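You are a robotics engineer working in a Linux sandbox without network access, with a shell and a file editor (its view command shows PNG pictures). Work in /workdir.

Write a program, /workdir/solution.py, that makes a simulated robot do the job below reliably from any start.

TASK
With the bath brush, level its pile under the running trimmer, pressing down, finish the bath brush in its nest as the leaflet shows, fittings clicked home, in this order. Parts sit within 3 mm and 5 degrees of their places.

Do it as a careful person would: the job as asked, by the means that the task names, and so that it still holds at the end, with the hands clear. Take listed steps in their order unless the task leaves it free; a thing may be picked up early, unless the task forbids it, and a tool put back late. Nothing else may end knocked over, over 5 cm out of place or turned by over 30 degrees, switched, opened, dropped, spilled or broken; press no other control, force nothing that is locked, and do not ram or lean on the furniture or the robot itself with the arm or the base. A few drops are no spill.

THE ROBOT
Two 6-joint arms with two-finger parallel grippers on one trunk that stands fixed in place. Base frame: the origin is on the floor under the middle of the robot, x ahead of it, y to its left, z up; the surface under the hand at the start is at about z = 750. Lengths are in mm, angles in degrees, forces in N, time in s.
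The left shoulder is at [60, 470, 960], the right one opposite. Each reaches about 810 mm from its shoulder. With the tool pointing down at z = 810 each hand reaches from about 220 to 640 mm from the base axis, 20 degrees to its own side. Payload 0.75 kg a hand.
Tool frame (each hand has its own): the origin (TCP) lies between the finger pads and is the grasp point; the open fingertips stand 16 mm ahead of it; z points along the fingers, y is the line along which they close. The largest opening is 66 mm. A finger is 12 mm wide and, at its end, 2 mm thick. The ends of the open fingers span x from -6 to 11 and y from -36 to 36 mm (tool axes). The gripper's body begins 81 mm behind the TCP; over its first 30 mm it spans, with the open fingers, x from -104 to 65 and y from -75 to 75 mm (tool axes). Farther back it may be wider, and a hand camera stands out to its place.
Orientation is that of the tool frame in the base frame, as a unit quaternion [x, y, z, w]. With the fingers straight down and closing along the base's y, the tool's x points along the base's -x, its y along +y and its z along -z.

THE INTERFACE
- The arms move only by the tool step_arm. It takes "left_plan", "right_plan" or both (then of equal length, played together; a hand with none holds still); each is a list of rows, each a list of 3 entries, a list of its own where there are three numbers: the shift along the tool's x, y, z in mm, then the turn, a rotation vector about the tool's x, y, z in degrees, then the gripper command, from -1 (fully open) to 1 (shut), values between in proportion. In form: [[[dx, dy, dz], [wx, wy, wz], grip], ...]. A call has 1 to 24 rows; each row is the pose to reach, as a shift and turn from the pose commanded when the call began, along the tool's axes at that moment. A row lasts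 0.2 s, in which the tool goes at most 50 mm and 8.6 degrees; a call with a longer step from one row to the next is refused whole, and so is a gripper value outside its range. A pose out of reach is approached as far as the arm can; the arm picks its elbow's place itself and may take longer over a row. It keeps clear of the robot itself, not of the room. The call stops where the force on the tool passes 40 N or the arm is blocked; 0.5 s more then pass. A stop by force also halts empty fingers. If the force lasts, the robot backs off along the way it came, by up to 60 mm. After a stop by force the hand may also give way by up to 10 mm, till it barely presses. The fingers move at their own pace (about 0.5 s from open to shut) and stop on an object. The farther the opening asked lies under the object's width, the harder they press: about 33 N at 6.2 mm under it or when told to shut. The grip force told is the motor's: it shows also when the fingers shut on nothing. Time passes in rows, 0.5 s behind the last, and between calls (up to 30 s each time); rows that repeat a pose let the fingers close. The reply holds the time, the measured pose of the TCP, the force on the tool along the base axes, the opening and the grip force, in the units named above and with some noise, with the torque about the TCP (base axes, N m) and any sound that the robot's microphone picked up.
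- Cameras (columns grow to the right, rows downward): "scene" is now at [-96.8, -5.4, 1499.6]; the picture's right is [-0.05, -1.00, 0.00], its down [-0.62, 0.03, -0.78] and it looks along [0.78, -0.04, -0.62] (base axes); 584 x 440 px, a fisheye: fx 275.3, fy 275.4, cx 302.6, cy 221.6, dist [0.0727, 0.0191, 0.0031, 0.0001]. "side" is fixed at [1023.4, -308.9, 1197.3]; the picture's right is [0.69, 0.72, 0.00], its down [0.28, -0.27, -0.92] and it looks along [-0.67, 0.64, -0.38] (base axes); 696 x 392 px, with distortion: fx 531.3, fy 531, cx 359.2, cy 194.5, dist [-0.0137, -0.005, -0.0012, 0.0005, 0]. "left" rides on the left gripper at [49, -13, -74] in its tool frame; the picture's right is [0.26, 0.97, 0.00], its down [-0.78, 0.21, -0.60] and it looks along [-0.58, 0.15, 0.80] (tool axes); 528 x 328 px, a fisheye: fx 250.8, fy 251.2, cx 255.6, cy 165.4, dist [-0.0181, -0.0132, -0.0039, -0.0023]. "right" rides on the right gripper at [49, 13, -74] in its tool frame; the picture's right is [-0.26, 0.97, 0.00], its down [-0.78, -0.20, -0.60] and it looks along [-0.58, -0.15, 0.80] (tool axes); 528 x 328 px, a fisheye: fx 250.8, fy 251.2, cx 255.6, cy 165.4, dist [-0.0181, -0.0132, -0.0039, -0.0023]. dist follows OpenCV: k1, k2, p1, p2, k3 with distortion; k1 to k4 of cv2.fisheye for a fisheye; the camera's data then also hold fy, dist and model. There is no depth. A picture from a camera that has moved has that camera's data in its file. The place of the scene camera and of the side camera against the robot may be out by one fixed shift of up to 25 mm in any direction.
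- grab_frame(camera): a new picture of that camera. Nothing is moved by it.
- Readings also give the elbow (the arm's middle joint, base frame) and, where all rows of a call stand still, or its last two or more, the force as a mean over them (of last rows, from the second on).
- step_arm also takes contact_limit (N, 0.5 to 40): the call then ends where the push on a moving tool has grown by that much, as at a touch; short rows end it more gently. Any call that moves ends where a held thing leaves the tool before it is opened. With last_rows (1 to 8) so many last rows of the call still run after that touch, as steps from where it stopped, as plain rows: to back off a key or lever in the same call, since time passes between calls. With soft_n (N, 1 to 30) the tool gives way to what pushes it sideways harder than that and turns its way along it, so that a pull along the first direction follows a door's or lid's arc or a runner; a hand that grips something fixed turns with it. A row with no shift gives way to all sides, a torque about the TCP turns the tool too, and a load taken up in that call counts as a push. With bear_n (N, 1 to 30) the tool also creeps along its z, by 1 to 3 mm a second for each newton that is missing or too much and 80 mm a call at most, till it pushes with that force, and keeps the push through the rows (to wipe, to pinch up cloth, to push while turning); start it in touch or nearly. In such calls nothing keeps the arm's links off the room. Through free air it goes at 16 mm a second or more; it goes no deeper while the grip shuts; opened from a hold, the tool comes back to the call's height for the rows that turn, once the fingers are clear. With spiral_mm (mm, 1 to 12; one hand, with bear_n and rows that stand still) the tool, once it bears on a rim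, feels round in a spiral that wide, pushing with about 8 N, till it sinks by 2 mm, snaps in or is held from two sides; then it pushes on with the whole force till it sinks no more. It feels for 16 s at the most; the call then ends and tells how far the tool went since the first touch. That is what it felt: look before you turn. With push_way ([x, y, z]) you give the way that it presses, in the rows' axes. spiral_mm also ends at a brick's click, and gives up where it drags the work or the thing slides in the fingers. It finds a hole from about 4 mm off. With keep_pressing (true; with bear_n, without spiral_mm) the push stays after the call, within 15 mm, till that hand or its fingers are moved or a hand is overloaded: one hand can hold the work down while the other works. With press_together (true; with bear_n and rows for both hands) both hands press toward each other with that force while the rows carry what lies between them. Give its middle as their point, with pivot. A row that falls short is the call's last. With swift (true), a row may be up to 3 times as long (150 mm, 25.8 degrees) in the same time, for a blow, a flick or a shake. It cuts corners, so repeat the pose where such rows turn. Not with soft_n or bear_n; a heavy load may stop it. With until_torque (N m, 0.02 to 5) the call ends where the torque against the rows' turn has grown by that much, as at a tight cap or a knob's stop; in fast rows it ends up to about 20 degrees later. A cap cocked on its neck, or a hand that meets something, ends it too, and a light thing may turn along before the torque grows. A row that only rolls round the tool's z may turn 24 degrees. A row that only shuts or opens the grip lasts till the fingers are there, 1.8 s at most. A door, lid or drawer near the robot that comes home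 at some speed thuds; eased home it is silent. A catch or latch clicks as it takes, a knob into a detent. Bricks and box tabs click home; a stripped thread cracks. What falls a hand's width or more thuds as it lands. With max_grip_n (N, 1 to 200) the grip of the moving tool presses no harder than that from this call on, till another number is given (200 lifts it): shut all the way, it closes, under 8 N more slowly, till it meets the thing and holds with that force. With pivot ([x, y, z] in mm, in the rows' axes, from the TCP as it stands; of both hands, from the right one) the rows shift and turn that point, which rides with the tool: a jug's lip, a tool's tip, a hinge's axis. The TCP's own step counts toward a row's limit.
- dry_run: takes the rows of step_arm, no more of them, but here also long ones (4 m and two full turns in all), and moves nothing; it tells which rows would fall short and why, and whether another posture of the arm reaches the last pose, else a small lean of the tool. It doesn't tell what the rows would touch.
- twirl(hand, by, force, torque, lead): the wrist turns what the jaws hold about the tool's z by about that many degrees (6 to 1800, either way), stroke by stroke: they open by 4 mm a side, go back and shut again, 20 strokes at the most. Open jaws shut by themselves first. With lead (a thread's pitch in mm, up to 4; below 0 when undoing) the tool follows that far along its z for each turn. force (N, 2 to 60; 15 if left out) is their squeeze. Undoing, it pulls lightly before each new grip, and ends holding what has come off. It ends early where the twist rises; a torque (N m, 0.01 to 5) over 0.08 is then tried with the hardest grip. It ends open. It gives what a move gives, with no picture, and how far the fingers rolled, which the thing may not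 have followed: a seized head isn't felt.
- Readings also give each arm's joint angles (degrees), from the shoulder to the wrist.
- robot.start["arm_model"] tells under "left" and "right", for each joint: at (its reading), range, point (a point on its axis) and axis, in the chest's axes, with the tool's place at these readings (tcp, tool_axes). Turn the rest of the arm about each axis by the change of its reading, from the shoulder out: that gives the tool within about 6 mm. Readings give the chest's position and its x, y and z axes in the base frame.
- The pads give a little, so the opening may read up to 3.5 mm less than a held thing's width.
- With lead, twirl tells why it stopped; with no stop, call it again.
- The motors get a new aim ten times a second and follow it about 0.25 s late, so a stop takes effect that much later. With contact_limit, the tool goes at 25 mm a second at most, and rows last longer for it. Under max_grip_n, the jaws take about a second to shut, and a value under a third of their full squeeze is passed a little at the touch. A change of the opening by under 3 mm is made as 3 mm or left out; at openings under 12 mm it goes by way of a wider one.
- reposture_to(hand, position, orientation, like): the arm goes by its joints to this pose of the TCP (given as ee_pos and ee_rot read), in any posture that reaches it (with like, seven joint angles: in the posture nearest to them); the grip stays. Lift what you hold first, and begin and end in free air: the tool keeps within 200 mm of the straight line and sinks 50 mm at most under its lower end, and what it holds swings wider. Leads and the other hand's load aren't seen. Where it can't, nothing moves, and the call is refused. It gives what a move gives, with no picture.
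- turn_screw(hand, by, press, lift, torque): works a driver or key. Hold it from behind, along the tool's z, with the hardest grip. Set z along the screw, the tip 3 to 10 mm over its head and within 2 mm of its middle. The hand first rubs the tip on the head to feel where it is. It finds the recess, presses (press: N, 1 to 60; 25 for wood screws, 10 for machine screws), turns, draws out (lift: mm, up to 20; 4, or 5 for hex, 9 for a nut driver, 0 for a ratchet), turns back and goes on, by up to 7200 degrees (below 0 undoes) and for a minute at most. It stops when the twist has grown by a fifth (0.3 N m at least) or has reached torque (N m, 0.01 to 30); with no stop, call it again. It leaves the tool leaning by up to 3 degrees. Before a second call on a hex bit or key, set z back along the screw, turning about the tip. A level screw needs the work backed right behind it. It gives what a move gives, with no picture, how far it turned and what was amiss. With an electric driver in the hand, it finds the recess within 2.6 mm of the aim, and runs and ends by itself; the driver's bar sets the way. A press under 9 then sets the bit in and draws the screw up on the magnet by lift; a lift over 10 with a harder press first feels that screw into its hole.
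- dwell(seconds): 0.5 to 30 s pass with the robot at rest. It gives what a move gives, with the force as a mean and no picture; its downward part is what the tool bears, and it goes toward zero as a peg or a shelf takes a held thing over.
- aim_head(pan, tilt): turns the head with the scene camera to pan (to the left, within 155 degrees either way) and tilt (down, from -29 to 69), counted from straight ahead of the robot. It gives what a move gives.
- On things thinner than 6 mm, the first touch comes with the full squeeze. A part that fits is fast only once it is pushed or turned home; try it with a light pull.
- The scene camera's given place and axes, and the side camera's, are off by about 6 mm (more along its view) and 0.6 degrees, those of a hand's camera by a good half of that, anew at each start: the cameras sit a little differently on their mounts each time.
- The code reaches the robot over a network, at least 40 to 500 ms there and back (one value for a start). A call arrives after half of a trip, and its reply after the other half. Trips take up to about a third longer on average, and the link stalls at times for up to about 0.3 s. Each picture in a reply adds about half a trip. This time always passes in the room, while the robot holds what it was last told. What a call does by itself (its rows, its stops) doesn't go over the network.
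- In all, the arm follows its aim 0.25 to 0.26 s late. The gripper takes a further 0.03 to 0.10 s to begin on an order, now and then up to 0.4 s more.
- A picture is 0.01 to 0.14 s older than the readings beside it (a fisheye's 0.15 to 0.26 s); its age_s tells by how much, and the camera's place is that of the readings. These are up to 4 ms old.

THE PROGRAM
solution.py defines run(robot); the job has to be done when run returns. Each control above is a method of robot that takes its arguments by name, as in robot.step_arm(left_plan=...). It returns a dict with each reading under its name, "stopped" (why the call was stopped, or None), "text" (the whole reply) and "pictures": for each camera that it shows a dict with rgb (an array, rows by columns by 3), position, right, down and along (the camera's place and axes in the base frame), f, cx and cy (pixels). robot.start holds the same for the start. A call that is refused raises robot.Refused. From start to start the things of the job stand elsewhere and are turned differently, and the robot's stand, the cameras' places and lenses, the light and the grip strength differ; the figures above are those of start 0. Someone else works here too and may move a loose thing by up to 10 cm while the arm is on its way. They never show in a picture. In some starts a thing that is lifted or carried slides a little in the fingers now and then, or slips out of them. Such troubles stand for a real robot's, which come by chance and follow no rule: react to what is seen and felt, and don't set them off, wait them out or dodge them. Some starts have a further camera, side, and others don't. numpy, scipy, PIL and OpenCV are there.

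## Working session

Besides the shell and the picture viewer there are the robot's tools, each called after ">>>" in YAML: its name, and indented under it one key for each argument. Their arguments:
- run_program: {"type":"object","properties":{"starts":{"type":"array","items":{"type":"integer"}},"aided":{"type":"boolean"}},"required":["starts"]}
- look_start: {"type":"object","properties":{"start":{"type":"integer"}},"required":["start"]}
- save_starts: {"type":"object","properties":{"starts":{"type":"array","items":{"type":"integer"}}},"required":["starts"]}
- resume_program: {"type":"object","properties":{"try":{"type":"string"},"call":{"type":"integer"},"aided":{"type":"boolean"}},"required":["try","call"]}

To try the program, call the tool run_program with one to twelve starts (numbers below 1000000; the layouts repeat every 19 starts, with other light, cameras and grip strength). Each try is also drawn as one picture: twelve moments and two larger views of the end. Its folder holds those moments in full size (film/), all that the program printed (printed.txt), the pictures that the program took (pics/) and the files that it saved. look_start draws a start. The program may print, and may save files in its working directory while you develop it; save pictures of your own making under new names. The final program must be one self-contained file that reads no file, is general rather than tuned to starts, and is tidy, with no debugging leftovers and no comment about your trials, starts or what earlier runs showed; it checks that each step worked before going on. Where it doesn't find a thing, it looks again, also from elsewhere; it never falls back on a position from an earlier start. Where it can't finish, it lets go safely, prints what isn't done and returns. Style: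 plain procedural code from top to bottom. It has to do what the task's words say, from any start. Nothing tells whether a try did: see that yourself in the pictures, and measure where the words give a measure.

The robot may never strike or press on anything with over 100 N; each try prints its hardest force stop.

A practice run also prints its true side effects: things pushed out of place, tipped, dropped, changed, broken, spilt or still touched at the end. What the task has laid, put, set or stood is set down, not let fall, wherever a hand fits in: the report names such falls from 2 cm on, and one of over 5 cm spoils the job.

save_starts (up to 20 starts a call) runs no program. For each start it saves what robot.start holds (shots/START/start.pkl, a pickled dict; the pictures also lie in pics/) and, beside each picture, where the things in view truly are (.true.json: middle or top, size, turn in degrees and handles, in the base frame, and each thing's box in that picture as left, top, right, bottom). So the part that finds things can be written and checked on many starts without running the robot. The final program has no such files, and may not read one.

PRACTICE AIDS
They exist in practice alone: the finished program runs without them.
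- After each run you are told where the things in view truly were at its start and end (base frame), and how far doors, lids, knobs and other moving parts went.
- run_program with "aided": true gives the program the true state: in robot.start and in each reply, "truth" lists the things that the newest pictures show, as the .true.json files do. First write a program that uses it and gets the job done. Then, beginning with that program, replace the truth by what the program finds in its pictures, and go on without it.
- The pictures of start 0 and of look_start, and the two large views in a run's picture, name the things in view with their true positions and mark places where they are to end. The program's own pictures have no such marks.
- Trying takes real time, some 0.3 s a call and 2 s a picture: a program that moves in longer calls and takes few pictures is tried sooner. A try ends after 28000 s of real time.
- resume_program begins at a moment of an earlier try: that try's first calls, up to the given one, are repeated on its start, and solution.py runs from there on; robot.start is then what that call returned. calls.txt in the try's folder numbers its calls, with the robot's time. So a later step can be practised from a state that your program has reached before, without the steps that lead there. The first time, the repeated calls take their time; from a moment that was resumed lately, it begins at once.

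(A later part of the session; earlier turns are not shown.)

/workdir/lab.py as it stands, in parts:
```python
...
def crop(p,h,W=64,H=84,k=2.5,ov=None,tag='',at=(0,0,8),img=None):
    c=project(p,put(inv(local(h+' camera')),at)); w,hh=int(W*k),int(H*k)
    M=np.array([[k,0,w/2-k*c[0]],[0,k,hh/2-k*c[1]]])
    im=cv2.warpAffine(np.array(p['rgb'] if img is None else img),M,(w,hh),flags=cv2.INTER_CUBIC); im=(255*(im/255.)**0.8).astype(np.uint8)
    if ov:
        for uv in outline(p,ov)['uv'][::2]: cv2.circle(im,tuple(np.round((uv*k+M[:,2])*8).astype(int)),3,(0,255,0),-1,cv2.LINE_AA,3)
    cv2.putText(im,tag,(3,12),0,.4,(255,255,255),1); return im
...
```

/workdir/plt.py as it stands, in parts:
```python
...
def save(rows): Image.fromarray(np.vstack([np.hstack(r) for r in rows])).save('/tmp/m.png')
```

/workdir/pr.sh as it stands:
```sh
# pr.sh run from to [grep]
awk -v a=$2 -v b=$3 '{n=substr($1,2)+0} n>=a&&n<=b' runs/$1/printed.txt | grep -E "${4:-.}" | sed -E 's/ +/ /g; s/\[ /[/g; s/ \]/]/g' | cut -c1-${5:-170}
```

View /workdir/start0/pics/000_scene.png

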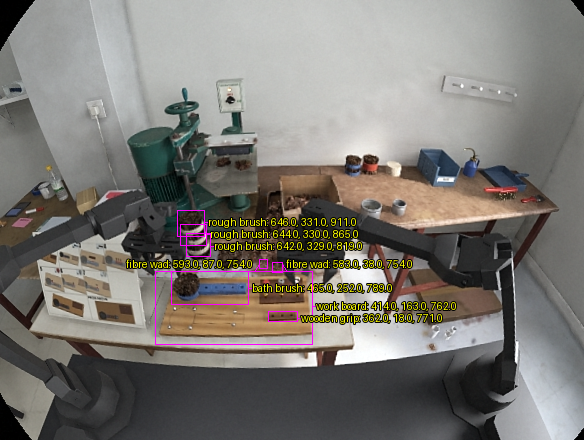

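```bash
cd /workdir; ls keep v pics | head -60; cat lab.py; wc fake.py w4.py
```

```text
keep:
b1.pkl
b2.pkl
b3.pkl
dq0.pkl
leaf.pkl
p4.pkl
sv.pkl

pics:

v:
1.png
2.png
3.png
4.png
5.png
6.png
a.png
b.png
c.png
c1.png
c2.png
c3.png
c4.png
c5.png
import pickle,zlib,glob,sys,time,os
exec(''.join(open(f).read() for f in sorted(glob.glob('/workdir/src/p[0-9]*.py'))))
np.set_printoptions(precision=2,suppress=True,linewidth=220)
def load(t): return pickle.load(open(f'/workdir/runs/{t}/dev.pkl','rb'))
def state(d,n): S.clear(); S.update(pickle.loads(zlib.decompress(d['states'][n])))
import re
from PIL import Image
def getpic(d,n):
    h=[e[2]['camera'] for e in d['log'] if e[0]==n and e[1]=='grab_frame'][0]
    p=dict(d['pics'][n],camera=h+' camera'); p['dist']=[float(k) for k in p['dist']]; p['smooth']=cv2.GaussianBlur(np.float32(p['rgb']),(0,0),.7); return h,p
def crop(p,h,W=64,H=84,k=2.5,ov=None,tag='',at=(0,0,8),img=None):
    c=project(p,put(inv(local(h+' camera')),at)); w,hh=int(W*k),int(H*k)
    M=np.array([[k,0,w/2-k*c[0]],[0,k,hh/2-k*c[1]]])
    im=cv2.warpAffine(np.array(p['rgb'] if img is None else img),M,(w,hh),flags=cv2.INTER_CUBIC); im=(255*(im/255.)**0.8).astype(np.uint8)
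    if ov:
        for uv in outline(p,ov)['uv'][::2]: cv2.circle(im,tuple(np.round((uv*k+M[:,2])*8).astype(int)),3,(0,255,0),-1,cv2.LINE_AA,3)
    cv2.putText(im,tag,(3,12),0,.4,(255,255,255),1); return im
def sheet(ims,n):
    while len(ims)%n: ims.append(ims[0]*0)
    Image.fromarray(np.vstack([np.hstack(ims[i:i+n]) for i in range(0,len(ims),n)])).save('/tmp/m.jpg',quality=90)
def lines(t,pat): return [(int(l[1:].split()[0]),l) for l in open(f'/workdir/runs/{t}/printed.txt') if re.search(pat,l)]
def runs(p): return [os.path.basename(os.path.dirname(f)) for f in sorted(glob.glob(f'/workdir/runs/{p}*/dev.pkl'))]
  48  187 3147 fake.py
  40  130 2850 w4.py
  88  317 5997 total
```

```bash
cd /workdir && cat fake.py w4.py; ls runs | head -30 | tr '\n' ' '; ls runs/001*/ runs/001*/pics | head -40
```

```text
"""kinematic stand-in: checks the program for crashes and planning failures, with no vision"""
import pickle,sys,time,json,os
import numpy as np
from b4 import machine
import bundle
src=open('solution.py').read(); os.makedirs('/tmp/fake',exist_ok=True)
LEAF=pickle.load(open('keep/leaf.pkl','rb')) if os.path.exists('keep/leaf.pkl') else {}
for n in map(int,sys.argv[2:]):
    g={}; exec(compile(src,'solution.py','exec'),g); S=g['S']; flat=g['flat']; inv=np.linalg.inv
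    class R:
        Refused=RuntimeError
        def __init__(s):
            s.start=pickle.load(open(f'/workdir/shots/{n}/start.pkl','rb')); s.r=dict(s.start,text='')
        def set(s,h,q,dt):
            T=S['nodes'][h+' shoulder']['T']@g['arm'](h,q)
            s.r=dict(s.r,**{h+'_ee_pos':T[:3,3],h+'_ee_rot':g['Rot'].from_matrix(T[:3,:3]).as_quat(),h+'_joint angles':np.insert(q,2,0),'clock':s.r['clock']+dt}); return s.r
        def reposture_to(s,hand,position,orientation,like): return s.set(hand,S['q'][hand],1.5)
        def step_arm(s,**kw):
            h='left' if 'left_plan' in kw else 'right'; rows=kw[h+'_plan']; P=[np.eye(4)]+[g['nudge'](np.r_[r[0],r[1]]) for r in rows]; json.dumps(kw)
            for a,b in zip(P,P[1:]):
                d=g['gap'](np.linalg.inv(a)@b); assert np.linalg.norm(d[:3])<=50 and np.linalg.norm(d[3:])<=8.6,d
            s.r[h+'_width']=max(33*(1-rows[-1][2]),S.get('fakew',0)); s.r['text']='heard: snap' if len(rows)==3 and rows[0]!=rows[1]==rows[2] and sys._getframe(3).f_code.co_name=='press' else ''
            return s.set(h,S['q'][h],.2*len(rows)+.8+6*('bear_n' in kw))
        def dwell(s,**k): return s.r
        def aim_head(s,**k): return s.r
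    b=bundle.truth(n)['work board']
    def survey():
        g['place']('board','room',flat(*b['centre'][:2],766,b['yaw'])); g['place']('trimmer','room',machine(n)); g['place']('leaflet','room',LEAF.get(n,flat(b['centre'][0]-90,b['centre'][1]+485,750,2)))
        for k,v in g['LAID_OUT'].items(): g['place'](k,'board',flat(*v))
    g['survey']=survey; g['look']=lambda h,*a,**k: dict.fromkeys(S['shown'],.9); g['see_fingers']=lambda *a: True
    d0=g['_drive']; worst=[]
    def dr(h,path,*a,**k):
        name=g['held'](h); P=np.atleast_2d(path)
        if 'board' in S['nodes']:
            balls=g['hand_balls'](h,g['width'](h)); balls=balls[balls[:,2]<-45]
            c=g['clearance'](h,P,balls,g['obstacles']()).min()
            if c<12: worst.append((g['D']['n'],int(c)))
        r=d0(h,path,*a,**k); g['note'](robot.set(h,P[-1],0)); return r
    g['_drive']=dr
    t0=g['take']
    def take(h,name,*a,**k): S['fakew']=g['across'](name); return t0(h,name,*a,**k)
    g['take']=take
    if os.path.exists('fake_extra.py'): exec(open('fake_extra.py').read())
    keys=sys.argv[1].split(',')
    def pr(*a,**k):
        t=' '.join(map(str,a))
        if t.strip() and (keys==['v'] or any(x in t for x in keys+['Trace','RAISED','Not done'])): print(t)
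    robot=R(); os.chdir('/tmp/fake'); t=time.time(); print('== layout',n); g['print']=pr; g['run'](robot); print('cpu',round(time.time()-t,1),'clock',round(robot.r['clock']),'least room',worst); os.chdir('/workdir')
import numpy as np,sys
from numpy.linalg import norm
from b4 import machine
np.set_printoptions(precision=0,suppress=True,linewidth=200)
TABLE=np.array([[-231.8,-107],[-245.8,35.5],[-135.6,132.2],[146,133.7],[143,-83]])
E=np.roll(TABLE,-1,0)-TABLE; N=E[:,::-1]*(1,-1)/norm(E,axis=1)[:,None]
cx=lambda a: np.asarray(a,float)[...,0]+1j*np.asarray(a,float)[...,1]
back=lambda W:(((W[...,None]-cx(TABLE))*cx(N).conj()).real).min(-1)
L=np.array([(-51,-41,-15,43),(-120,58,-52,-2),(-128,42,-39,60),(-133,27,-39,-11),(-152,36,-18,53),(-117,46,-40,-25),(-165,39,-25,89),(-140,48,-17,38),(-153,37,-26,41),(-148,31,-37,31),(-120,45,-39,57),(-131,29,-22,38),(-165,24,-19,-3),(-137,42,-6,4),(-111,49,-17,78),(-100,76,-55,-38),(-150,45,-35,68),(-100,32,-5,-18),(-38,-30,-25,80)],float)
rng=np.random.default_rng(0); M=8; K=19*M; lay=np.arange(K)//M
W0=cx(L.reshape(19,2,2))[lay]+cx(rng.normal(size=(K,2,2))*2)
sh=cx([(np.linalg.inv(machine(n))@(60,470,960,1))[:2] for n in range(19)])[lay]
err=cx(rng.normal(size=(K,2))*(2,4)); kap=rng.uniform(.15,.45,(K,1)); R=np.array([29,26.])
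def sim(path):
    path=cx(path); W=W0.copy(); u=sh-path[0]; u/=abs(u)
    P=[path[0]+u*b for b in np.arange(135,0,-4)]+[p+0*u for a,b in zip(path,path[1:]) for p in np.linspace(a,b,int(abs(b-a)/4)+2)[:-1]]+[path[-1]+0*u]; jam=np.zeros(K); low=back(W)
    for p0,p1 in zip(P,P[1:]):
        p=(p1+err)[:,None]; u=sh[:,None]-p; u/=abs(u); v=(p1-p0)[:,None]; t=np.clip(((W-p)*u.conj()).real,0,250)
        for c,r in ((p,41),(p+t*u,np.interp(t,(175,250),(17,45))),(None,R[::-1]),(82+4j,5)):
            if c is None: c=W[:,::-1]; m=abs(W-p)>abs(c-p)
            else: m=1
            d=abs(W-c); n=(W-c)/d; pen=np.maximum(r+R-d,0)*m*(low>0)
            W=W+n*pen+1j*n*np.clip(kap*(v*(1j*n).conj()).real,-.9*pen,.9*pen)
        jam=np.maximum(jam,np.maximum(41+R-abs(W-p),(W.imag+R-135)*(W.real>-140)).max(1)); low=np.minimum(low,back(W))
    return W,low,jam
def cost(path):
    W,low,jam=sim(path); return 100*np.clip((12-low)/20,0,1).max(1).mean()+200*np.clip((jam-2)/8,0,1).mean()+norm(np.diff(path,axis=0),axis=1).sum()/60
def show(path):
    W,low,jam=sim(path); print(np.round(path).astype(int).tolist(),round(cost(path),1),'\n drop',(low.min(1)<2).reshape(19,M).sum(1),'\n jam ',(jam>5).reshape(19,M).sum(1))
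if sys.argv[1]!='o':
    for a in sys.argv[1:]: show(np.array(eval(a),float))
    if 0: print(sim(eval(a))[0][::M].round())
else:
    for a in sys.argv[2:]:
        best=np.array(eval(a),float); c=cost(best)
        for k in range(900):
            d=rng.normal(size=best.shape)*rng.choice([4,12,25])*(rng.random(len(best))<.4)[:,None]; d[-1]=0; p=best+d; p[0,1]=min(p[0,1],55); p[0,0]=-113+.53*(p[0,1]-50); p[:,1]=np.clip(p[:,1],np.where(p[:,0]>-60,-24,-50),55); p[:,0]=np.minimum(p[:,0],37)
            cc=cost(p)
            if cc<c: best,c=p,cc
        show(best)
002_start1 003_start0 004_start9 005_start9 006_start9 007_start9 008_start9 009_start9 010_start0 011_start0 011_start15 012_start0 013_start0 014_start0 015_start0 016_start10 016_start11 016_start12 016_start13 016_start15 016_start17 016_start2 016_start3 016_start4 016_start5 016_start6 016_start8 017_start10 017_start100 017_start101 ls: cannot access 'runs/001*/': No such file or directory
ls: cannot access 'runs/001*/pics': No such file or directory
```

```bash
cd /workdir && ls -la v; ls runs/002_start1 runs/002_start1/pics runs/003_start0/pics; grep -l -i leaf x*.py; cat x1.py | head -40
```

```text
total 14788
drwxr-xr-x  2 agent agent    4096 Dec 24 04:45 .
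drwxr-xr-x 11 agent agent    4096 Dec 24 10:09 ..
-rw-r--r--  1 agent agent  446819 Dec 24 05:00 1.png
-rw-r--r--  1 agent agent  663665 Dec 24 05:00 2.png
-rw-r--r--  1 agent agent  361344 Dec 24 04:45 3.png
-rw-r--r--  1 agent agent  275918 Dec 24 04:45 4.png
-rw-r--r--  1 agent agent  299485 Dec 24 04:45 5.png
-rw-r--r--  1 agent agent  359169 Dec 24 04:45 6.png
-rw-r--r--  1 agent agent 3238845 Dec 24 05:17 a.png
-rw-r--r--  1 agent agent  916618 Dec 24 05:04 b.png
-rw-r--r--  1 agent agent 6467383 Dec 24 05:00 c.png
-rw-r--r--  1 agent agent  434530 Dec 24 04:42 c1.png
-rw-r--r--  1 agent agent  426843 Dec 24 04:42 c2.png
-rw-r--r--  1 agent agent  356927 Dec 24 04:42 c3.png
-rw-r--r--  1 agent agent  312650 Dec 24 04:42 c4.png
-rw-r--r--  1 agent agent  539458 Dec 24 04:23 c5.png
runs/002_start1:
pics

runs/002_start1/pics:
000_left.json
000_left.png
000_right.json
000_right.png
000_scene.json
000_scene.png
000_side.json
000_side.png

runs/003_start0/pics:
000_left.json
000_left.png
000_right.json
000_right.png
000_scene.json
000_scene.png
000_side.json
000_side.png
004_left.json
004_left.png
007_left.json
007_left.png
009_left.json
009_left.png
011_left.json
011_left.png
013_left.json
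013_left.png
016_left.json
016_left.png
021_left.json
021_left.png
023_left.json
023_left.png
025_left.json
025_left.png
027_left.json
027_left.png
029_side.json
029_side.png
030_scene.json
030_scene.png
def trial(robot):
    wake(robot); survey()
    name='brush'
    h,G,spin=choose(name,world('board')@NEST); say(h,gap(G)); take(h,name,G)
    T=lambda dz: up(dz)@world('board')@NEST@inv(local(name))
    travel(h,T(16),0.6,rise=30); look(h); settle(h,T(10),0.8); say(gap(inv(NEST)@between('board',name)))
    drive(h,line(h,T(-1)),0.1); let_go(h,name,'board'); say('brush',gap(inv(NEST)@between('board',name)))
    name='grip'; seat=flat(GRIP_X,0,HANDLE_TOP)
    h,G,spin=choose(name,world('brush')@seat); say(h,gap(G)); take(h,name,G)
    T=lambda dz: up(dz)@world('brush')@seat@spin@inv(local(name))
    travel(h,T(16),0.8,rise=30); look(h); drive(h,line(h,T(5)),.3); look(h); settle(h,T(4),0.6); say(gap(inv(seat@spin)@between('brush',name)))
    drive(h,line(h,T(-1)),0.1); say(gap(inv(seat@spin)@between('brush',name)))
    for f in(4,10,16):
        drive(h,S['q'][h],push=(0,0,-f)); say(gap(inv(seat@spin)@between('brush',name)))
    let_go(h,name,'brush'); say('grip',gap(inv(seat@spin)@between('brush',name)))
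    name='rivet 1'; seat=flat(GRIP_X-RIVET_PITCH,0,29)
    h,G,spin=choose(name,world('brush')@seat@up(-20)); say(h,gap(G)); take(h,name,G)
    travel(h,T(16),0.8,rise=30); look(h); drive(h,line(h,T(4)),.3); look(h); settle(h,T(2.5),0.6); say(gap(inv(seat)@between('brush',name)@inv(spin)))
    for dz in(-3,-8,-14,-19):
        drive(h,line(h,T(dz)),0.1); say(gap(inv(seat)@between('brush',name)@inv(spin)))
    look(h)
    for f in(4,8,12,16,20):
        drive(h,S['q'][h],push=(0,0,-f)); say(gap(inv(seat)@between('brush',name)@inv(spin)))
    look(h)
    let_go(h,name,'brush'); say(name,gap(inv(seat)@between('brush',name)@inv(spin)))
    S['robot'].dwell(seconds=0.5)
```

```bash
cd /workdir && python -c "
from PIL import Image
import glob
fs=sorted(glob.glob('runs/003_start0/pics/0*_left.png'))[1:]
W=Image.new('RGB',(264*5,164*2))
for i,f in enumerate(fs[:10]): W.paste(Image.open(f).resize((264,164)),(264*(i%5),164*(i//5)))
W.save('/tmp/m.jpg'); print(fs)"
```

```text
['runs/003_start0/pics/004_left.png', 'runs/003_start0/pics/007_left.png', 'runs/003_start0/pics/009_left.png', 'runs/003_start0/pics/011_left.png', 'runs/003_start0/pics/013_left.png', 'runs/003_start0/pics/016_left.png', 'runs/003_start0/pics/021_left.png', 'runs/003_start0/pics/023_left.png', 'runs/003_start0/pics/025_left.png', 'runs/003_start0/pics/027_left.png']
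```

View /tmp/m.jpg

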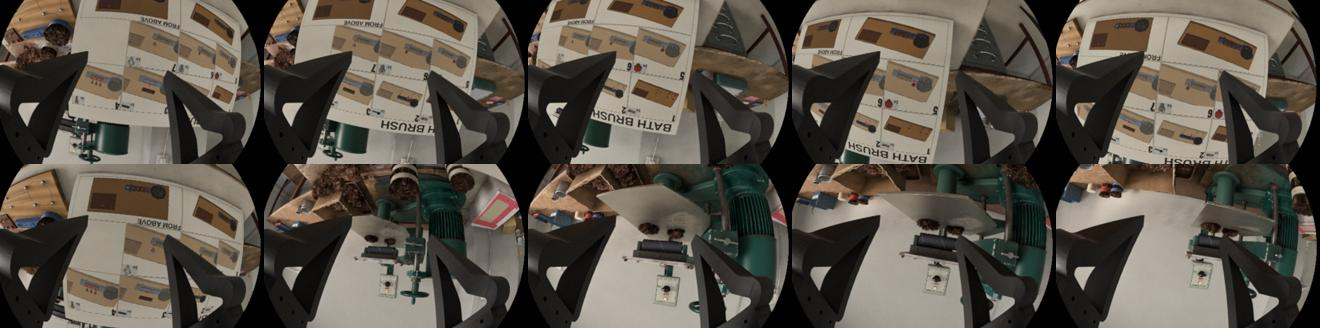

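```bash
cd /workdir && python -c "
from PIL import Image
import numpy as np
def c(n,b,k):
    im=Image.open(f'runs/003_start0/pics/{n}_left.png').convert('RGB').crop(b).rotate(180); im=im.resize((int(im.width*k),int(im.height*k)),Image.BICUBIC)
    a=np.array(im).astype(float); return Image.fromarray(np.uint8(np.clip(a/a.max()*1.0,0,1)**.75*255))
W=Image.new('RGB',(1400,900))
W.paste(c('016',(220,20,350,80),5.3),(0,0)); W.paste(c('011',(260,40,400,110),5),(700,0)); W.paste(c('004',(250,90,400,190),4.6),(0,360));W.paste(c('007',(200,0,440,160),2.9),(700,360))
W.save('/tmp/m.jpg',quality=92)"
```

```text
(no output)
```

View /tmp/m.jpg

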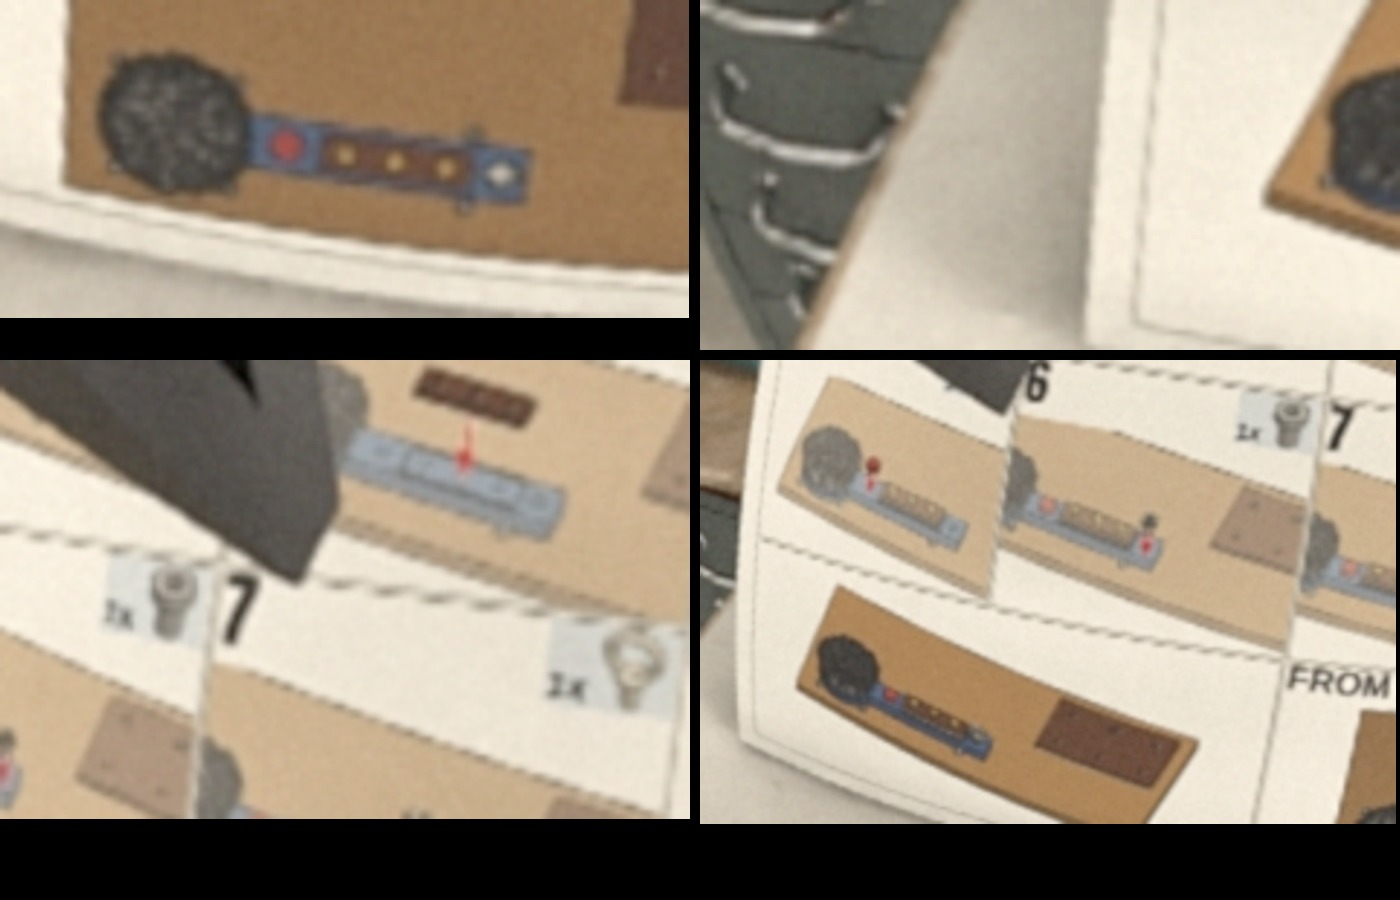

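```bash
cd /workdir && for r in runs/039* runs/040* runs/041* runs/042*; do echo $r; grep -E "> (lay_grip|lay_in_nest|fit_part)" $r/printed.txt | sed -E 's/ +/ /g; s/\[ /[/g; s/ \]/]/g' | cut -c1-170; done | head -70
```

```text
runs/039_start200
[44 61s] > lay_in_nest [1. 0.6 0. 0. 0. -0.1] TRUE [338 99 789] yaw -89.0 tilt 0 est-true [-0.9 -5.1 0.]
[83 113s] > lay_grip [-0.8 -0.2 1.7 3.2 1.5 -0.4] TRUE [337 52 791] yaw -90.0 tilt 2 est-true [2.2 -0.9 0.1]
[186 242s] > fit_part rivet 1 clicked False [-7.5 0.2 9.5 -1.3 -2.6 0.4] TRUE [338 88 798] yaw -46.0 tilt 9 est-true [1.3 -0.1 0.2]
[337 408s] > fit_part RAISED Trouble('the rivet 2 does not go in')
runs/039_start201
[45 62s] > lay_in_nest [-0.3 -0.6 0.1 0. -0. -0.] TRUE [353 188 789] yaw -93.0 tilt 0 est-true [-7.2 0. 0.1]
[76 102s] > lay_grip [-1.2 -0.2 2.4 1.7 2.6 0.3] TRUE [350 141 789] yaw -93.0 tilt 0 est-true [-6.4 2.2 3.3]
[118 160s] > fit_part rivet 1 clicked False [-1.4 0.6 4.1 1.3 -2.7 0.1] TRUE [351 168 787] yaw -125.0 tilt 0 est-true [-6.4 4.3 6.1]
[172 229s] > fit_part rivet 2 clicked True [-0.3 -0.1 2.3 -0.2 -0.8 -0.1] TRUE [350 141 786] yaw -92.0 tilt 0 est-true [-6.5 0.3 3.1]
[206 281s] > fit_part rivet 3 clicked True [-0.4 1. 1.9 1.5 2.8 -0.1] TRUE [349 113 786] yaw -41.0 tilt 0 est-true [-5.8 -0.2 1.9]
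[243 335s] > fit_part pad clicked False [-1.5 -0.1 2.3 -0.4 -0.2 0.2] TRUE [352 203 783] yaw -122.0 tilt 0 est-true [-5.5 -0.2 1.6]
[344 456s] > fit_part eyelet clicked True [-1.1 1.4 2.5 0.7 1.6 0.1] TRUE [347 83 778] yaw -77.0 tilt 0 est-true [-4.5 2.1 2.2]
[380 503s] > fit_part loop clicked True [0.5 0.4 1.8 0.9 -1.8 1.2] TRUE [347 82 794] yaw -92.0 tilt 0 est-true [-4.8 2.1 0.8]
runs/039_start202
[44 55s] > lay_in_nest [-0.8 -0.6 0.1 0. -0.1 0.] TRUE [291 121 789] yaw -91.0 tilt 0 est-true [-1.5 0.4 0.2]
[71 91s] > lay_grip [2.3 -0.5 1.2 1.2 -1.4 -0.2] TRUE [290 72 789] yaw -91.0 tilt 0 est-true [-1.1 -0.5 1.5]
[116 149s] > fit_part rivet 1 clicked False [1.6 0.2 2.2 -0.3 -2.9 0.3] TRUE [291 101 787] yaw -77.0 tilt 0 est-true [-0.9 -2.1 1.2]
[156 198s] > fit_part rivet 2 clicked True [-0.2 0.4 1.8 -0.2 1.4 0.2] TRUE [291 75 786] yaw -64.0 tilt 0 est-true [-1.6 -2.6 2.1]
[270 319s] > fit_part RAISED Trouble('the rivet 3 does not go in')
runs/039_start203
[54 54s] > lay_in_nest [-0. -0.4 0.1 0. -0.1 -0.1] TRUE [261 227 789] yaw -91.0 tilt 0 est-true [-0.4 -1.5 0.2]
[89 88s] > lay_grip [-0.5 -0. 1.4 1.4 2.4 0.] TRUE [261 180 789] yaw -91.0 tilt 0 est-true [-1.3 -1.3 2.6]
[128 129s] > fit_part rivet 1 clicked True [-0.4 -0.2 2.3 -1.6 -1. 0.2] TRUE [260 208 786] yaw -77.0 tilt 0 est-true [1.7 -1. 4.5]
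[171 172s] > fit_part rivet 2 clicked True [-0.2 0.5 3.4 0.3 -2.3 0.] TRUE [260 181 786] yaw -96.0 tilt 0 est-true [-0.5 -1.4 5.3]
[234 237s] > fit_part rivet 3 clicked True [-1.9 0.9 3.6 -1.1 -1.5 0.3] TRUE [260 153 786] yaw -152.0 tilt 0 est-true [0.5 0.1 4.8]
[273 278s] > fit_part pad clicked True [0.3 -0.4 2.7 -0.1 -0. -0.2] TRUE [261 242 782] yaw -106.0 tilt 0 est-true [1.3 -2.8 3.5]
[318 336s] > fit_part eyelet clicked True [0.4 -0.1 3.3 0.5 -1.1 -0.] TRUE [259 125 778] yaw -36.0 tilt 0 est-true [-0.6 -3.2 4.3]
[357 380s] > fit_part loop clicked True [2.4 0.9 0.7 1.1 -1.5 1.3] TRUE [260 123 794] yaw -92.0 tilt 0 est-true [0.2 -3.3 0.3]
runs/039_start204
[48 54s] > lay_in_nest [0.7 0. 0.1 0. -0.1 -0.1] TRUE [309 56 789] yaw -88.0 tilt 0 est-true [-10.9 -0.3 0.2]
[77 88s] > lay_grip [-2. 0.2 -0.6 1. 0.5 -0.5] TRUE [310 11 789] yaw -89.0 tilt 0 est-true [-9.4 -0.9 -0.2]
[190 184s] > fit_part RAISED Trouble('the rivet 1 does not go in')
runs/039_start205
[47 62s] > lay_in_nest [1.9 -0.3 0.1 -0. -0.1 0.2] TRUE [368 25 789] yaw 89.0 tilt 0 est-true [-7.8 0.4 0.2]
[84 105s] > lay_grip [0.4 -0.3 1.5 -2.2 -2.3 -0.1] TRUE [370 72 789] yaw 89.0 tilt 0 est-true [-8.8 2. 2.2]
[127 159s] > fit_part rivet 1 clicked True [0.9 -0.3 1.8 -0.5 -0.8 -0.1] TRUE [369 45 786] yaw 75.0 tilt 0 est-true [-7.6 1.6 2.1]
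[168 211s] > fit_part rivet 2 clicked True [1.8 0.4 3.3 -0.6 0.2 -0.1] TRUE [369 73 786] yaw 75.0 tilt 0 est-true [-7.8 2.8 4.8]
[239 294s] > fit_part RAISED Lost('the rivet 3 is not where it was')
runs/039_start207
[45 56s] > lay_in_nest [-0.5 -1. 0. -0. 0. 0.4] TRUE [399 -143 789] yaw 90.0 tilt 0 est-true [3.5 3.5 0.]
[74 94s] > lay_grip [-1.1 -0.4 -0.2 -5.5 3.2 0.8] TRUE [398 -97 789] yaw 90.0 tilt 0 est-true [4.5 4.5 0.2]
[118 147s] > fit_part rivet 1 clicked True [1. -0.1 4.2 0.7 1.7 0.3] TRUE [398 -124 786] yaw 122.0 tilt 0 est-true [4.1 5.4 4.4]
[228 265s] > fit_part RAISED Trouble('the right arm cannot reach')
runs/039_start208
[44 52s] > lay_in_nest [-0.5 -0.5 0.1 0. -0. -0.] TRUE [344 247 789] yaw -90.0 tilt 0 est-true [3.6 -1.3 0.1]
[75 85s] > lay_grip [-0.1 -0.4 1.8 -1.3 1.4 -0.4] TRUE [344 200 791] yaw -91.0 tilt 8 est-true [3.7 -0.6 0.9]
[138 156s] > fit_part rivet 1 clicked True [-0.2 -0.7 3.1 1.8 0.2 -0.] TRUE [344 228 786] yaw -74.0 tilt 0 est-true [3. -2. 5.]
[182 206s] > fit_part rivet 2 clicked False [-0.7 -1.5 1.3 -1.8 0.7 0.] TRUE [344 200 786] yaw -75.0 tilt 0 est-true [3. -0.6 2.2]
[239 267s] > fit_part rivet 3 clicked True [0. 0.5 3. 2.3 -3.3 0.4] TRUE [345 174 786] yaw -77.0 tilt 0 est-true [2.5 -1.7 3.]
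[281 315s] > fit_part pad clicked False [-0.6 0. 2.6 1.4 -0.9 0.2] TRUE [344 262 783] yaw -135.0 tilt 0 est-true [5.1 -1.2 2.]
[409 444s] > fit_part RAISED Trouble('the eyelet does not go in')
runs/039_start209
[42 51s] > lay_in_nest [0.2 0.9 0.1 0. -0. -0.1] TRUE [358 250 789] yaw -89.0 tilt 0 est-true [1.8 3.3 0.1]
[71 83s] > lay_grip [-1.2 -0.3 1.2 0.5 1.8 -0.] TRUE [359 204 789] yaw -89.0 tilt 0 est-true [1.2 3.5 2.]
[113 128s] > fit_part rivet 1 clicked True [0.5 0.2 1.6 0.3 -2. -0.2] TRUE [358 232 786] yaw -74.0 tilt 0 est-true [1.5 2.8 4.1]
[157 177s] > fit_part rivet 2 clicked False [-0.7 -0.6 3.2 -0. 1.3 0.] TRUE [357 202 786] yaw -102.0 tilt 5 est-true [1.9 4.8 3.6]
[199 225s] > fit_part rivet 3 clicked False [-1.6 -0.3 3.5 -1.5 0.3 0.3] TRUE [358 175 787] yaw -84.0 tilt 0 est-true [1.7 3.9 2.1]
[233 269s] > fit_part pad clicked True [-0.3 -0.5 2.5 0. -0.1 0.] TRUE [357 265 782] yaw -18.0 tilt 0 est-true [0.8 0.9 2.6]
[346 397s] > fit_part RAISED Trouble('the left arm cannot reach')
runs/040_start209
runs/041_start203
runs/041_start208
runs/041_start209
runs/042_start201
[44 62s] > lay_in_nest [-0.2 -1.1 0. 0. -0. 0.2] TRUE [353 188 789] yaw -93.0 tilt 0 est-true [-7.6 -1.2 0.]
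runs/042_start202
[44 57s] > lay_in_nest [-0.2 -0.6 0. 0. -0. 0.] TRUE [291 121 789] yaw -91.0 tilt 0 est-true [-2.2 -0.1 0.1]
[72 95s] > lay_grip [1.4 -0.7 0.7 -0.7 -0.8 -0.2] TRUE [290 72 789] yaw -91.0 tilt 0 est-true [-1.9 -0.3 1.]
runs/042_start203
```

```bash
cd /workdir && bash pr.sh 039_start208 60 135 "" 150 | head -90
```

```text
[60 72s] drive l [348 201 792] miss [0.6 -0.3 0.3] F [-5 4 1] w 23.4 q [43 24 108 1 51 -50]
[61 72s] look l l-1.00 l+0.64 bd0.81 bh0.66 gp0.69 r10.50 r20.56 r31.00 held [-1.8 -0.1 2.5 -1. -0.7 -0.]
[62 73s] drive l [347 200 791] miss [-0.6 -0.9 0.2] F [-6 4 1] w 23.4 q [43 24 107 1 51 -51]
[63 73s] look l l-1.00 l+0.71 bd0.82 bh0.95 gp0.59 r10.36 r20.57 r30.95 held [-1.8 -0.1 2.4 -1.1 -0.7 -0.1]
[64 75s] drive l [349 200 791] miss [1. -1. 0.2] F [-4 2 1] w 23.4 q [43 24 107 1 51 -51]
[65 75s] look l l-1.00 l+0.64 bd0.79 bh0.99 gp0.56 r10.53 r20.56 r31.00 held [-1.7 -0. 2.3 -1.2 -0.8 -0.1]
[65 75s] > aim grip [-0.2 0.4 5.2 0.2 0.1 0.] TRUE [344 199 795] yaw -90.0 tilt 2 est-true [4.2 0.4 0.1]
[66 76s] drive l [348 201 789] miss [-0.1 -0.3 2.4] F [1 -1 12] w 23.4 q [43 24 108 2 50 -52] push [0 0 -3]
[67 76s] look l l-1.00 l+0.79 bd0.80 bh0.98 gp0.55 r10.34 r20.63 r30.95 held [-1.7 -0.1 2.3 -1.2 -2. -0.]
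[68 78s] > press (0, 0, -12) [123.3 -0.1 22.4] [4 -6 15] TRUE [343 200 792] yaw -90.0 tilt 2 est-true [4.8 -1.4 0.1]
[69 79s] > press (0, 0, -20) [123.1 -0. 22.2] [4 -4 18] TRUE [343 200 792] yaw -90.0 tilt 2 est-true [4.8 -1.2 -0.1]
[70 81s] > press (0, 0, -26) [123.1 -0.1 21.9] [4 -4 24] TRUE [343 200 792] yaw -90.0 tilt 3 est-true [4.7 -1.2 -0.4]
[71 82s] > press (0, 0, -32) [122.8 -0.3 20.6] [2 -2 26] TRUE [343 200 792] yaw -90.0 tilt 2 est-true [4.6 -0.9 -1.8]
[72 82s] look l l-0.82 l+0.92 bd0.81 bh0.99 gp0.59 r10.32 r20.70 r30.95 held [-2.1 -0.3 0.8 -1.1 -1.9 -0.1]
[73 84s] jaws (40,) {} 39.5 0.0 moved [-5.5 -1. -0.6]
[74 85s] drive l [342 200 812] miss [0.2 -0.1 0.5] F [1 0 -4] w 40.6 q [43 21 109 1 52 -52]
[75 85s] look l l-1.00 l+1.00 bd0.71 bh0.51 gp0.70 r10.69 r20.60 r30.79 lp0.26 
[75 85s] > let_go grip [-0.1 -0.4 1.8 -1.3 1.4 -0.4] TRUE [344 200 791] yaw -91.0 tilt 8 est-true [3.7 -0.6 0.9]
[75 85s] > lay_grip [-0.1 -0.4 1.8 -1.3 1.4 -0.4] TRUE [344 200 791] yaw -91.0 tilt 8 est-true [3.7 -0.6 0.9]
[75 85s] > choose rivet 1 left tilt 0 [48. 49. 61. -0. 72. 1.] [40. 22. 110. -1. 52. 7.]
[76 88s] drive l [418 64 832] miss [0.9 0.8 -1.1] F [-8 9 -1] w 33.5 q [48 46 59 -1 77 1]
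[77 88s] look l l-1.00 l+0.73 bd0.73 r10.72 pd0.92 et0.86 lp0.59 
[78 90s] drive l [418 63 792] miss [0.6 0.5 -0.7] F [1 -1 4] w 33.5 q [48 49 61 0 72 1]
[79 90s] look l l-0.93 l+0.23 bd0.73 r10.73 pd1.00 et0.93 lp0.19 
[80 92s] drive l [418 62 787] miss [1.2 -0.4 -0.8] F [-4 5 1] w 33.5 q [49 50 61 0 72 1]
[81 92s] drive l [418 62 790] miss [0.7 -0. 1.5] F [8 -10 -5] w 33.5 q [49 49 61 0 72 1]
[82 94s] drive l [417 63 788] miss [-0.1 1.1 -0.] F [-2 2 2] w 33.5 q [49 49 61 0 72 1]
[83 95s] jaws (0,) {} 10.9 28.2 moved [0.1 0.3 -0.1]
[84 95s] look l l-0.50 l+0.50 bd0.68 r10.78 et0.86 held [-0.8 -1.4 21.8 0.1 0.9 60.2]
[84 95s] > take left rivet 1 in hand [-0.8 -1.4 21.8 0.1 0.9 60.2] w 10.9 TRUE [415 64 780] yaw -90.0 tilt 2 est-true [2.6 -0.8 0.5]
[85 97s] drive l [417 64 813] miss [0.4 -0.4 2.5] F [2 -2 -4] w 10.9 q [48 47 61 0 74 1]
[86 97s] look l l-0.83 l+0.83 bd0.68 r10.82 et0.83 held [-0.8 -1.4 21.6 -0.3 3.1 60.2]
[87 100s] drive l [346 227 834] miss [-0.5 0.4 0.6] F [5 -5 -3] w 10.9 q [41 19 107 -2 61 8]
[88 100s] look l l-0.47 l+1.00 bd0.85 bh0.86 gp0.85 r10.76 r30.81 held [-0.7 -1.2 21.3 -0.5 3.6 60.2]
[88 100s] > carry rivet 1 in hand [-0.7 -1.2 21.3 -0.5 3.6 60.2] TRUE [342 229 826] yaw -76.0 tilt 4 est-true [4.7 -1.5 0.3]
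[89 102s] drive l [347 227 824] miss [-0.7 -0.1 0.] F [-6 4 1] w 10.9 q [40 21 106 -1 61 8]
[90 102s] look l l-0.18 l+0.96 bd0.83 bh0.84 gp0.75 r10.76 r30.85 held [-0.7 -1. 21.1 -0.3 3.7 60.2]
[91 104s] drive l [348 227 821] miss [0.8 0.4 -0.1] F [-4 4 0] w 10.9 q [40 22 105 -1 61 8]
[92 104s] look l l-0.17 l+1.00 bd0.84 bh0.83 gp0.77 r10.77 r30.85 held [-0.7 -1. 20.9 -0.8 4.1 60.2]
[93 105s] drive l [348 226 820] miss [0.2 -0.7 -0.3] F [-5 4 1] w 10.9 q [40 22 105 0 62 8]
[94 105s] look l l-0.14 l+0.96 bd0.85 bh0.87 gp0.85 r10.76 r30.86 held [-0.7 -0.9 20.8 -0.4 3.8 60.2]
[95 107s] drive l [347 228 820] miss [-0.4 0.9 -0.5] F [6 -5 -3] w 10.9 q [40 22 105 -1 61 8]
[96 107s] look l l-0.16 l+0.96 bd0.85 bh0.87 gp0.78 r10.73 r30.88 held [-0.7 -0.7 20.6 -0.3 3.8 60.2]
[97 108s] drive l [348 227 821] miss [0.1 0.2 0.5] F [-6 4 2] w 10.9 q [40 22 105 -1 62 8]
[98 108s] look l l-0.12 l+1.00 bd0.85 bh0.85 gp0.77 r10.74 r30.86 held [-0.7 -0.6 20.4 -0.3 3.8 60.2]
[99 110s] drive l [348 226 820] miss [0.2 -0.8 0.4] F [-5 4 0] w 10.9 q [40 22 105 -1 62 8]
[100 110s] look l l-0.15 l+0.96 bd0.84 bh0.85 gp0.82 r10.77 r30.86 held [-0.7 -0.5 20.2 -0.3 4. 60.2]
[101 111s] drive l [348 226 820] miss [-0.3 -0.3 0.1] F [-5 4 1] w 10.9 q [40 22 105 0 62 8]
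[102 111s] look l l-0.13 l+0.96 bd0.85 bh0.86 gp0.79 r10.76 r30.88 held [-0.7 -0.5 20.2 -0.3 4. 60.2]
[102 111s] > aim rivet 1 [-0.5 -2. 25.2 -0.1 0. 0.1] TRUE [344 227 812] yaw -75.0 tilt 6 est-true [3.4 -1. 1.4]
[103 113s] drive l [349 226 818] miss [1.3 -0.9 3.4] F [1 0 11] w 10.9 q [40 22 105 -1 61 8]
[103 113s] > sink rivet 1 in by -0.5 [0.7 0.4 23.3 0.4 -0.4 -0.1] [1 0 11] TRUE [344 227 810] yaw -75.0 tilt 9 est-true [5.6 -2.1 1.4]
[104 113s] look l l+0.96 bd0.85 bh0.83 gp0.78 r10.78 r30.88 held [-0.7 -0.2 19.9 1.5 1.1 60.1]
[105 114s] drive l [349 226 827] miss [0.3 -0.3 1.5] F [2 -2 -4] w 10.9 q [40 21 105 -1 62 8]
[106 116s] drive l [348 227 822] miss [-0.4 0.8 -0.3] F [6 -3 -2] w 10.9 q [40 20 108 -1 58 8]
[107 116s] look l l-0.21 l+0.96 bd0.80 bh0.87 gp0.75 r10.80 r30.79 held [-0.7 -0.2 19.8 1.2 1.2 60.2]
[108 118s] drive l [349 226 818] miss [0.2 -0.2 -0.3] F [-6 4 1] w 10.9 q [40 20 108 -1 58 8]
[109 118s] look l l-0.06 l+0.96 bd0.82 bh0.85 gp0.78 r10.78 r30.79 held [-0.6 -0.2 19.8 1.6 0.5 60.2]
[110 119s] drive l [348 226 818] miss [0.1 -0.3 -0.4] F [6 -5 -3] w 10.9 q [40 20 109 -1 56 8]
[111 119s] look l l-0.11 l+0.96 bd0.81 bh0.85 gp0.76 r10.81 r30.82 held [-0.6 -0.1 19.7 1.4 0.8 60.2]
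[112 120s] drive l [348 226 819] miss [-0.1 -0.4 0.2] F [-6 4 1] w 10.9 q [40 20 108 -1 57 8]
[113 120s] look l l-0.14 l+0.96 bd0.81 bh0.84 gp0.79 r10.79 r30.74 held [-0.6 -0.1 19.6 1.6 0.5 60.2]
[114 122s] drive l [348 227 817] miss [-0.2 0.2 -1.7] F [3 -4 0] w 10.9 q [40 20 109 -1 56 8]
[115 122s] look l l-0.10 l+0.96 bd0.81 bh0.85 gp0.28 r10.78 r30.76 held [-0.6 -0.1 19.6 1.5 1.2 60.3]
[116 123s] drive l [349 226 818] miss [0.6 -0.3 -0.3] F [-4 4 2] w 10.9 q [40 21 107 -1 58 8]
[117 123s] look l l-0.37 l+0.91 bd0.70 bh0.86 gp0.17 r10.77 r30.85 held [-0.6 -0. 19.5 1.1 1.4 60.3]
[118 125s] drive l [348 227 817] miss [-0.5 0.6 -1.6] F [4 -6 -1] w 10.9 q [40 21 108 -1 58 8]
[119 125s] look l l-0.07 l+0.96 bd0.71 bh0.87 gp0.09 r10.81 r30.82 held [-0.6 0. 19.4 1.5 1.3 60.3]
[119 125s] > aim rivet 1 [-1.2 -2.6 23.1 -0.4 0.2 -0.] TRUE [343 229 809] yaw -75.0 tilt 7 est-true [3.7 -2.3 2.]
[120 126s] drive l [348 227 813] miss [-0.7 0.5 -0.2] F [1 -1 3] w 10.9 q [40 21 108 -1 57 8]
[121 128s] drive l [347 227 809] miss [-1. 0.2 -0.2] F [-3 3 3] w 10.9 q [40 22 108 -1 56 8]
[122 130s] drive l [349 226 805] miss [0.3 -0.4 2.1] F [1 -1 8] w 10.9 q [40 22 109 -1 55 8]
[123 131s] drive l [351 225 805] miss [3. -1.8 6.4] F [1 0 11] w 10.9 q [40 22 109 -1 54 8]
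[123 131s] > sink rivet 1 in by 11.4 [1.8 2.7 11.4 0.8 -0.6 0.1] [1 0 11] TRUE [345 227 797] yaw -76.0 tilt 16 est-true [6.1 -3. 2.]
[124 136s] > press [0. 0. -3.] [98.4 2.1 38.1] [2 -3 4] TRUE [345 226 797] yaw -76.0 tilt 15 est-true [6.3 -3. 1.5]
[125 137s] drive l [352 224 804] miss [3.2 -2.7 6.7] F [2 -2 11] w 10.9 q [40 22 109 -1 54 8]
[126 141s] > press [0. 0. -3.] [98.3 0.8 36.9] [-1 -1 2] TRUE [346 226 795] yaw -75.0 tilt 7 est-true [4. -2.9 2.3]
[127 143s] drive l [349 226 797] miss [1.1 -0.5 0.6] F [-4 4 2] w 10.9 q [40 23 109 -1 54 8]
[128 143s] look l l-0.34 l+0.52 bd0.52 bh0.73 gp0.86 r10.79 r30.75 held [-0.7 -0.1 19. 1. 1. 60.3]
[129 145s] jaws (27.5,) {} 27.8 0.1 moved [0.6 -0.2 -0.4]
[130 146s] drive l [349 226 822] miss [-0.5 0.5 0.6] F [0 0 -4] w 27.8 q [40 20 108 -1 58 8]
[131 146s] look l l-0.95 l+1.00 bd0.60 bh0.76 gp0.76 r10.56 
[131 146s] > let_go rivet 1 [-0.2 -0.7 3.1 1.8 0.2 -0.] TRUE [344 228 787] yaw -74.0 tilt 0 est-true [3. -2. 4.]
[132 148s] jaws (0,) {} 0.0 22.8 moved [0.1 0.3 -0.7]
[133 150s] drive l [347 227 810] miss [-0.2 1.5 -0.6] F [1 0 3] w 0.0 q [40 21 109 -1 56 8]
[134 150s] drive l [347 226 810] miss [-0. 0.1 -0.4] F [-4 5 0] w 0.0 q [40 21 109 -1 56 8]
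[135 152s] drive l [346 227 803] miss [-1.5 1.2 -2.2] F [3 0 3] w 0.0 q [40 22 109 -1 55 8] push [0 0 -3]
```

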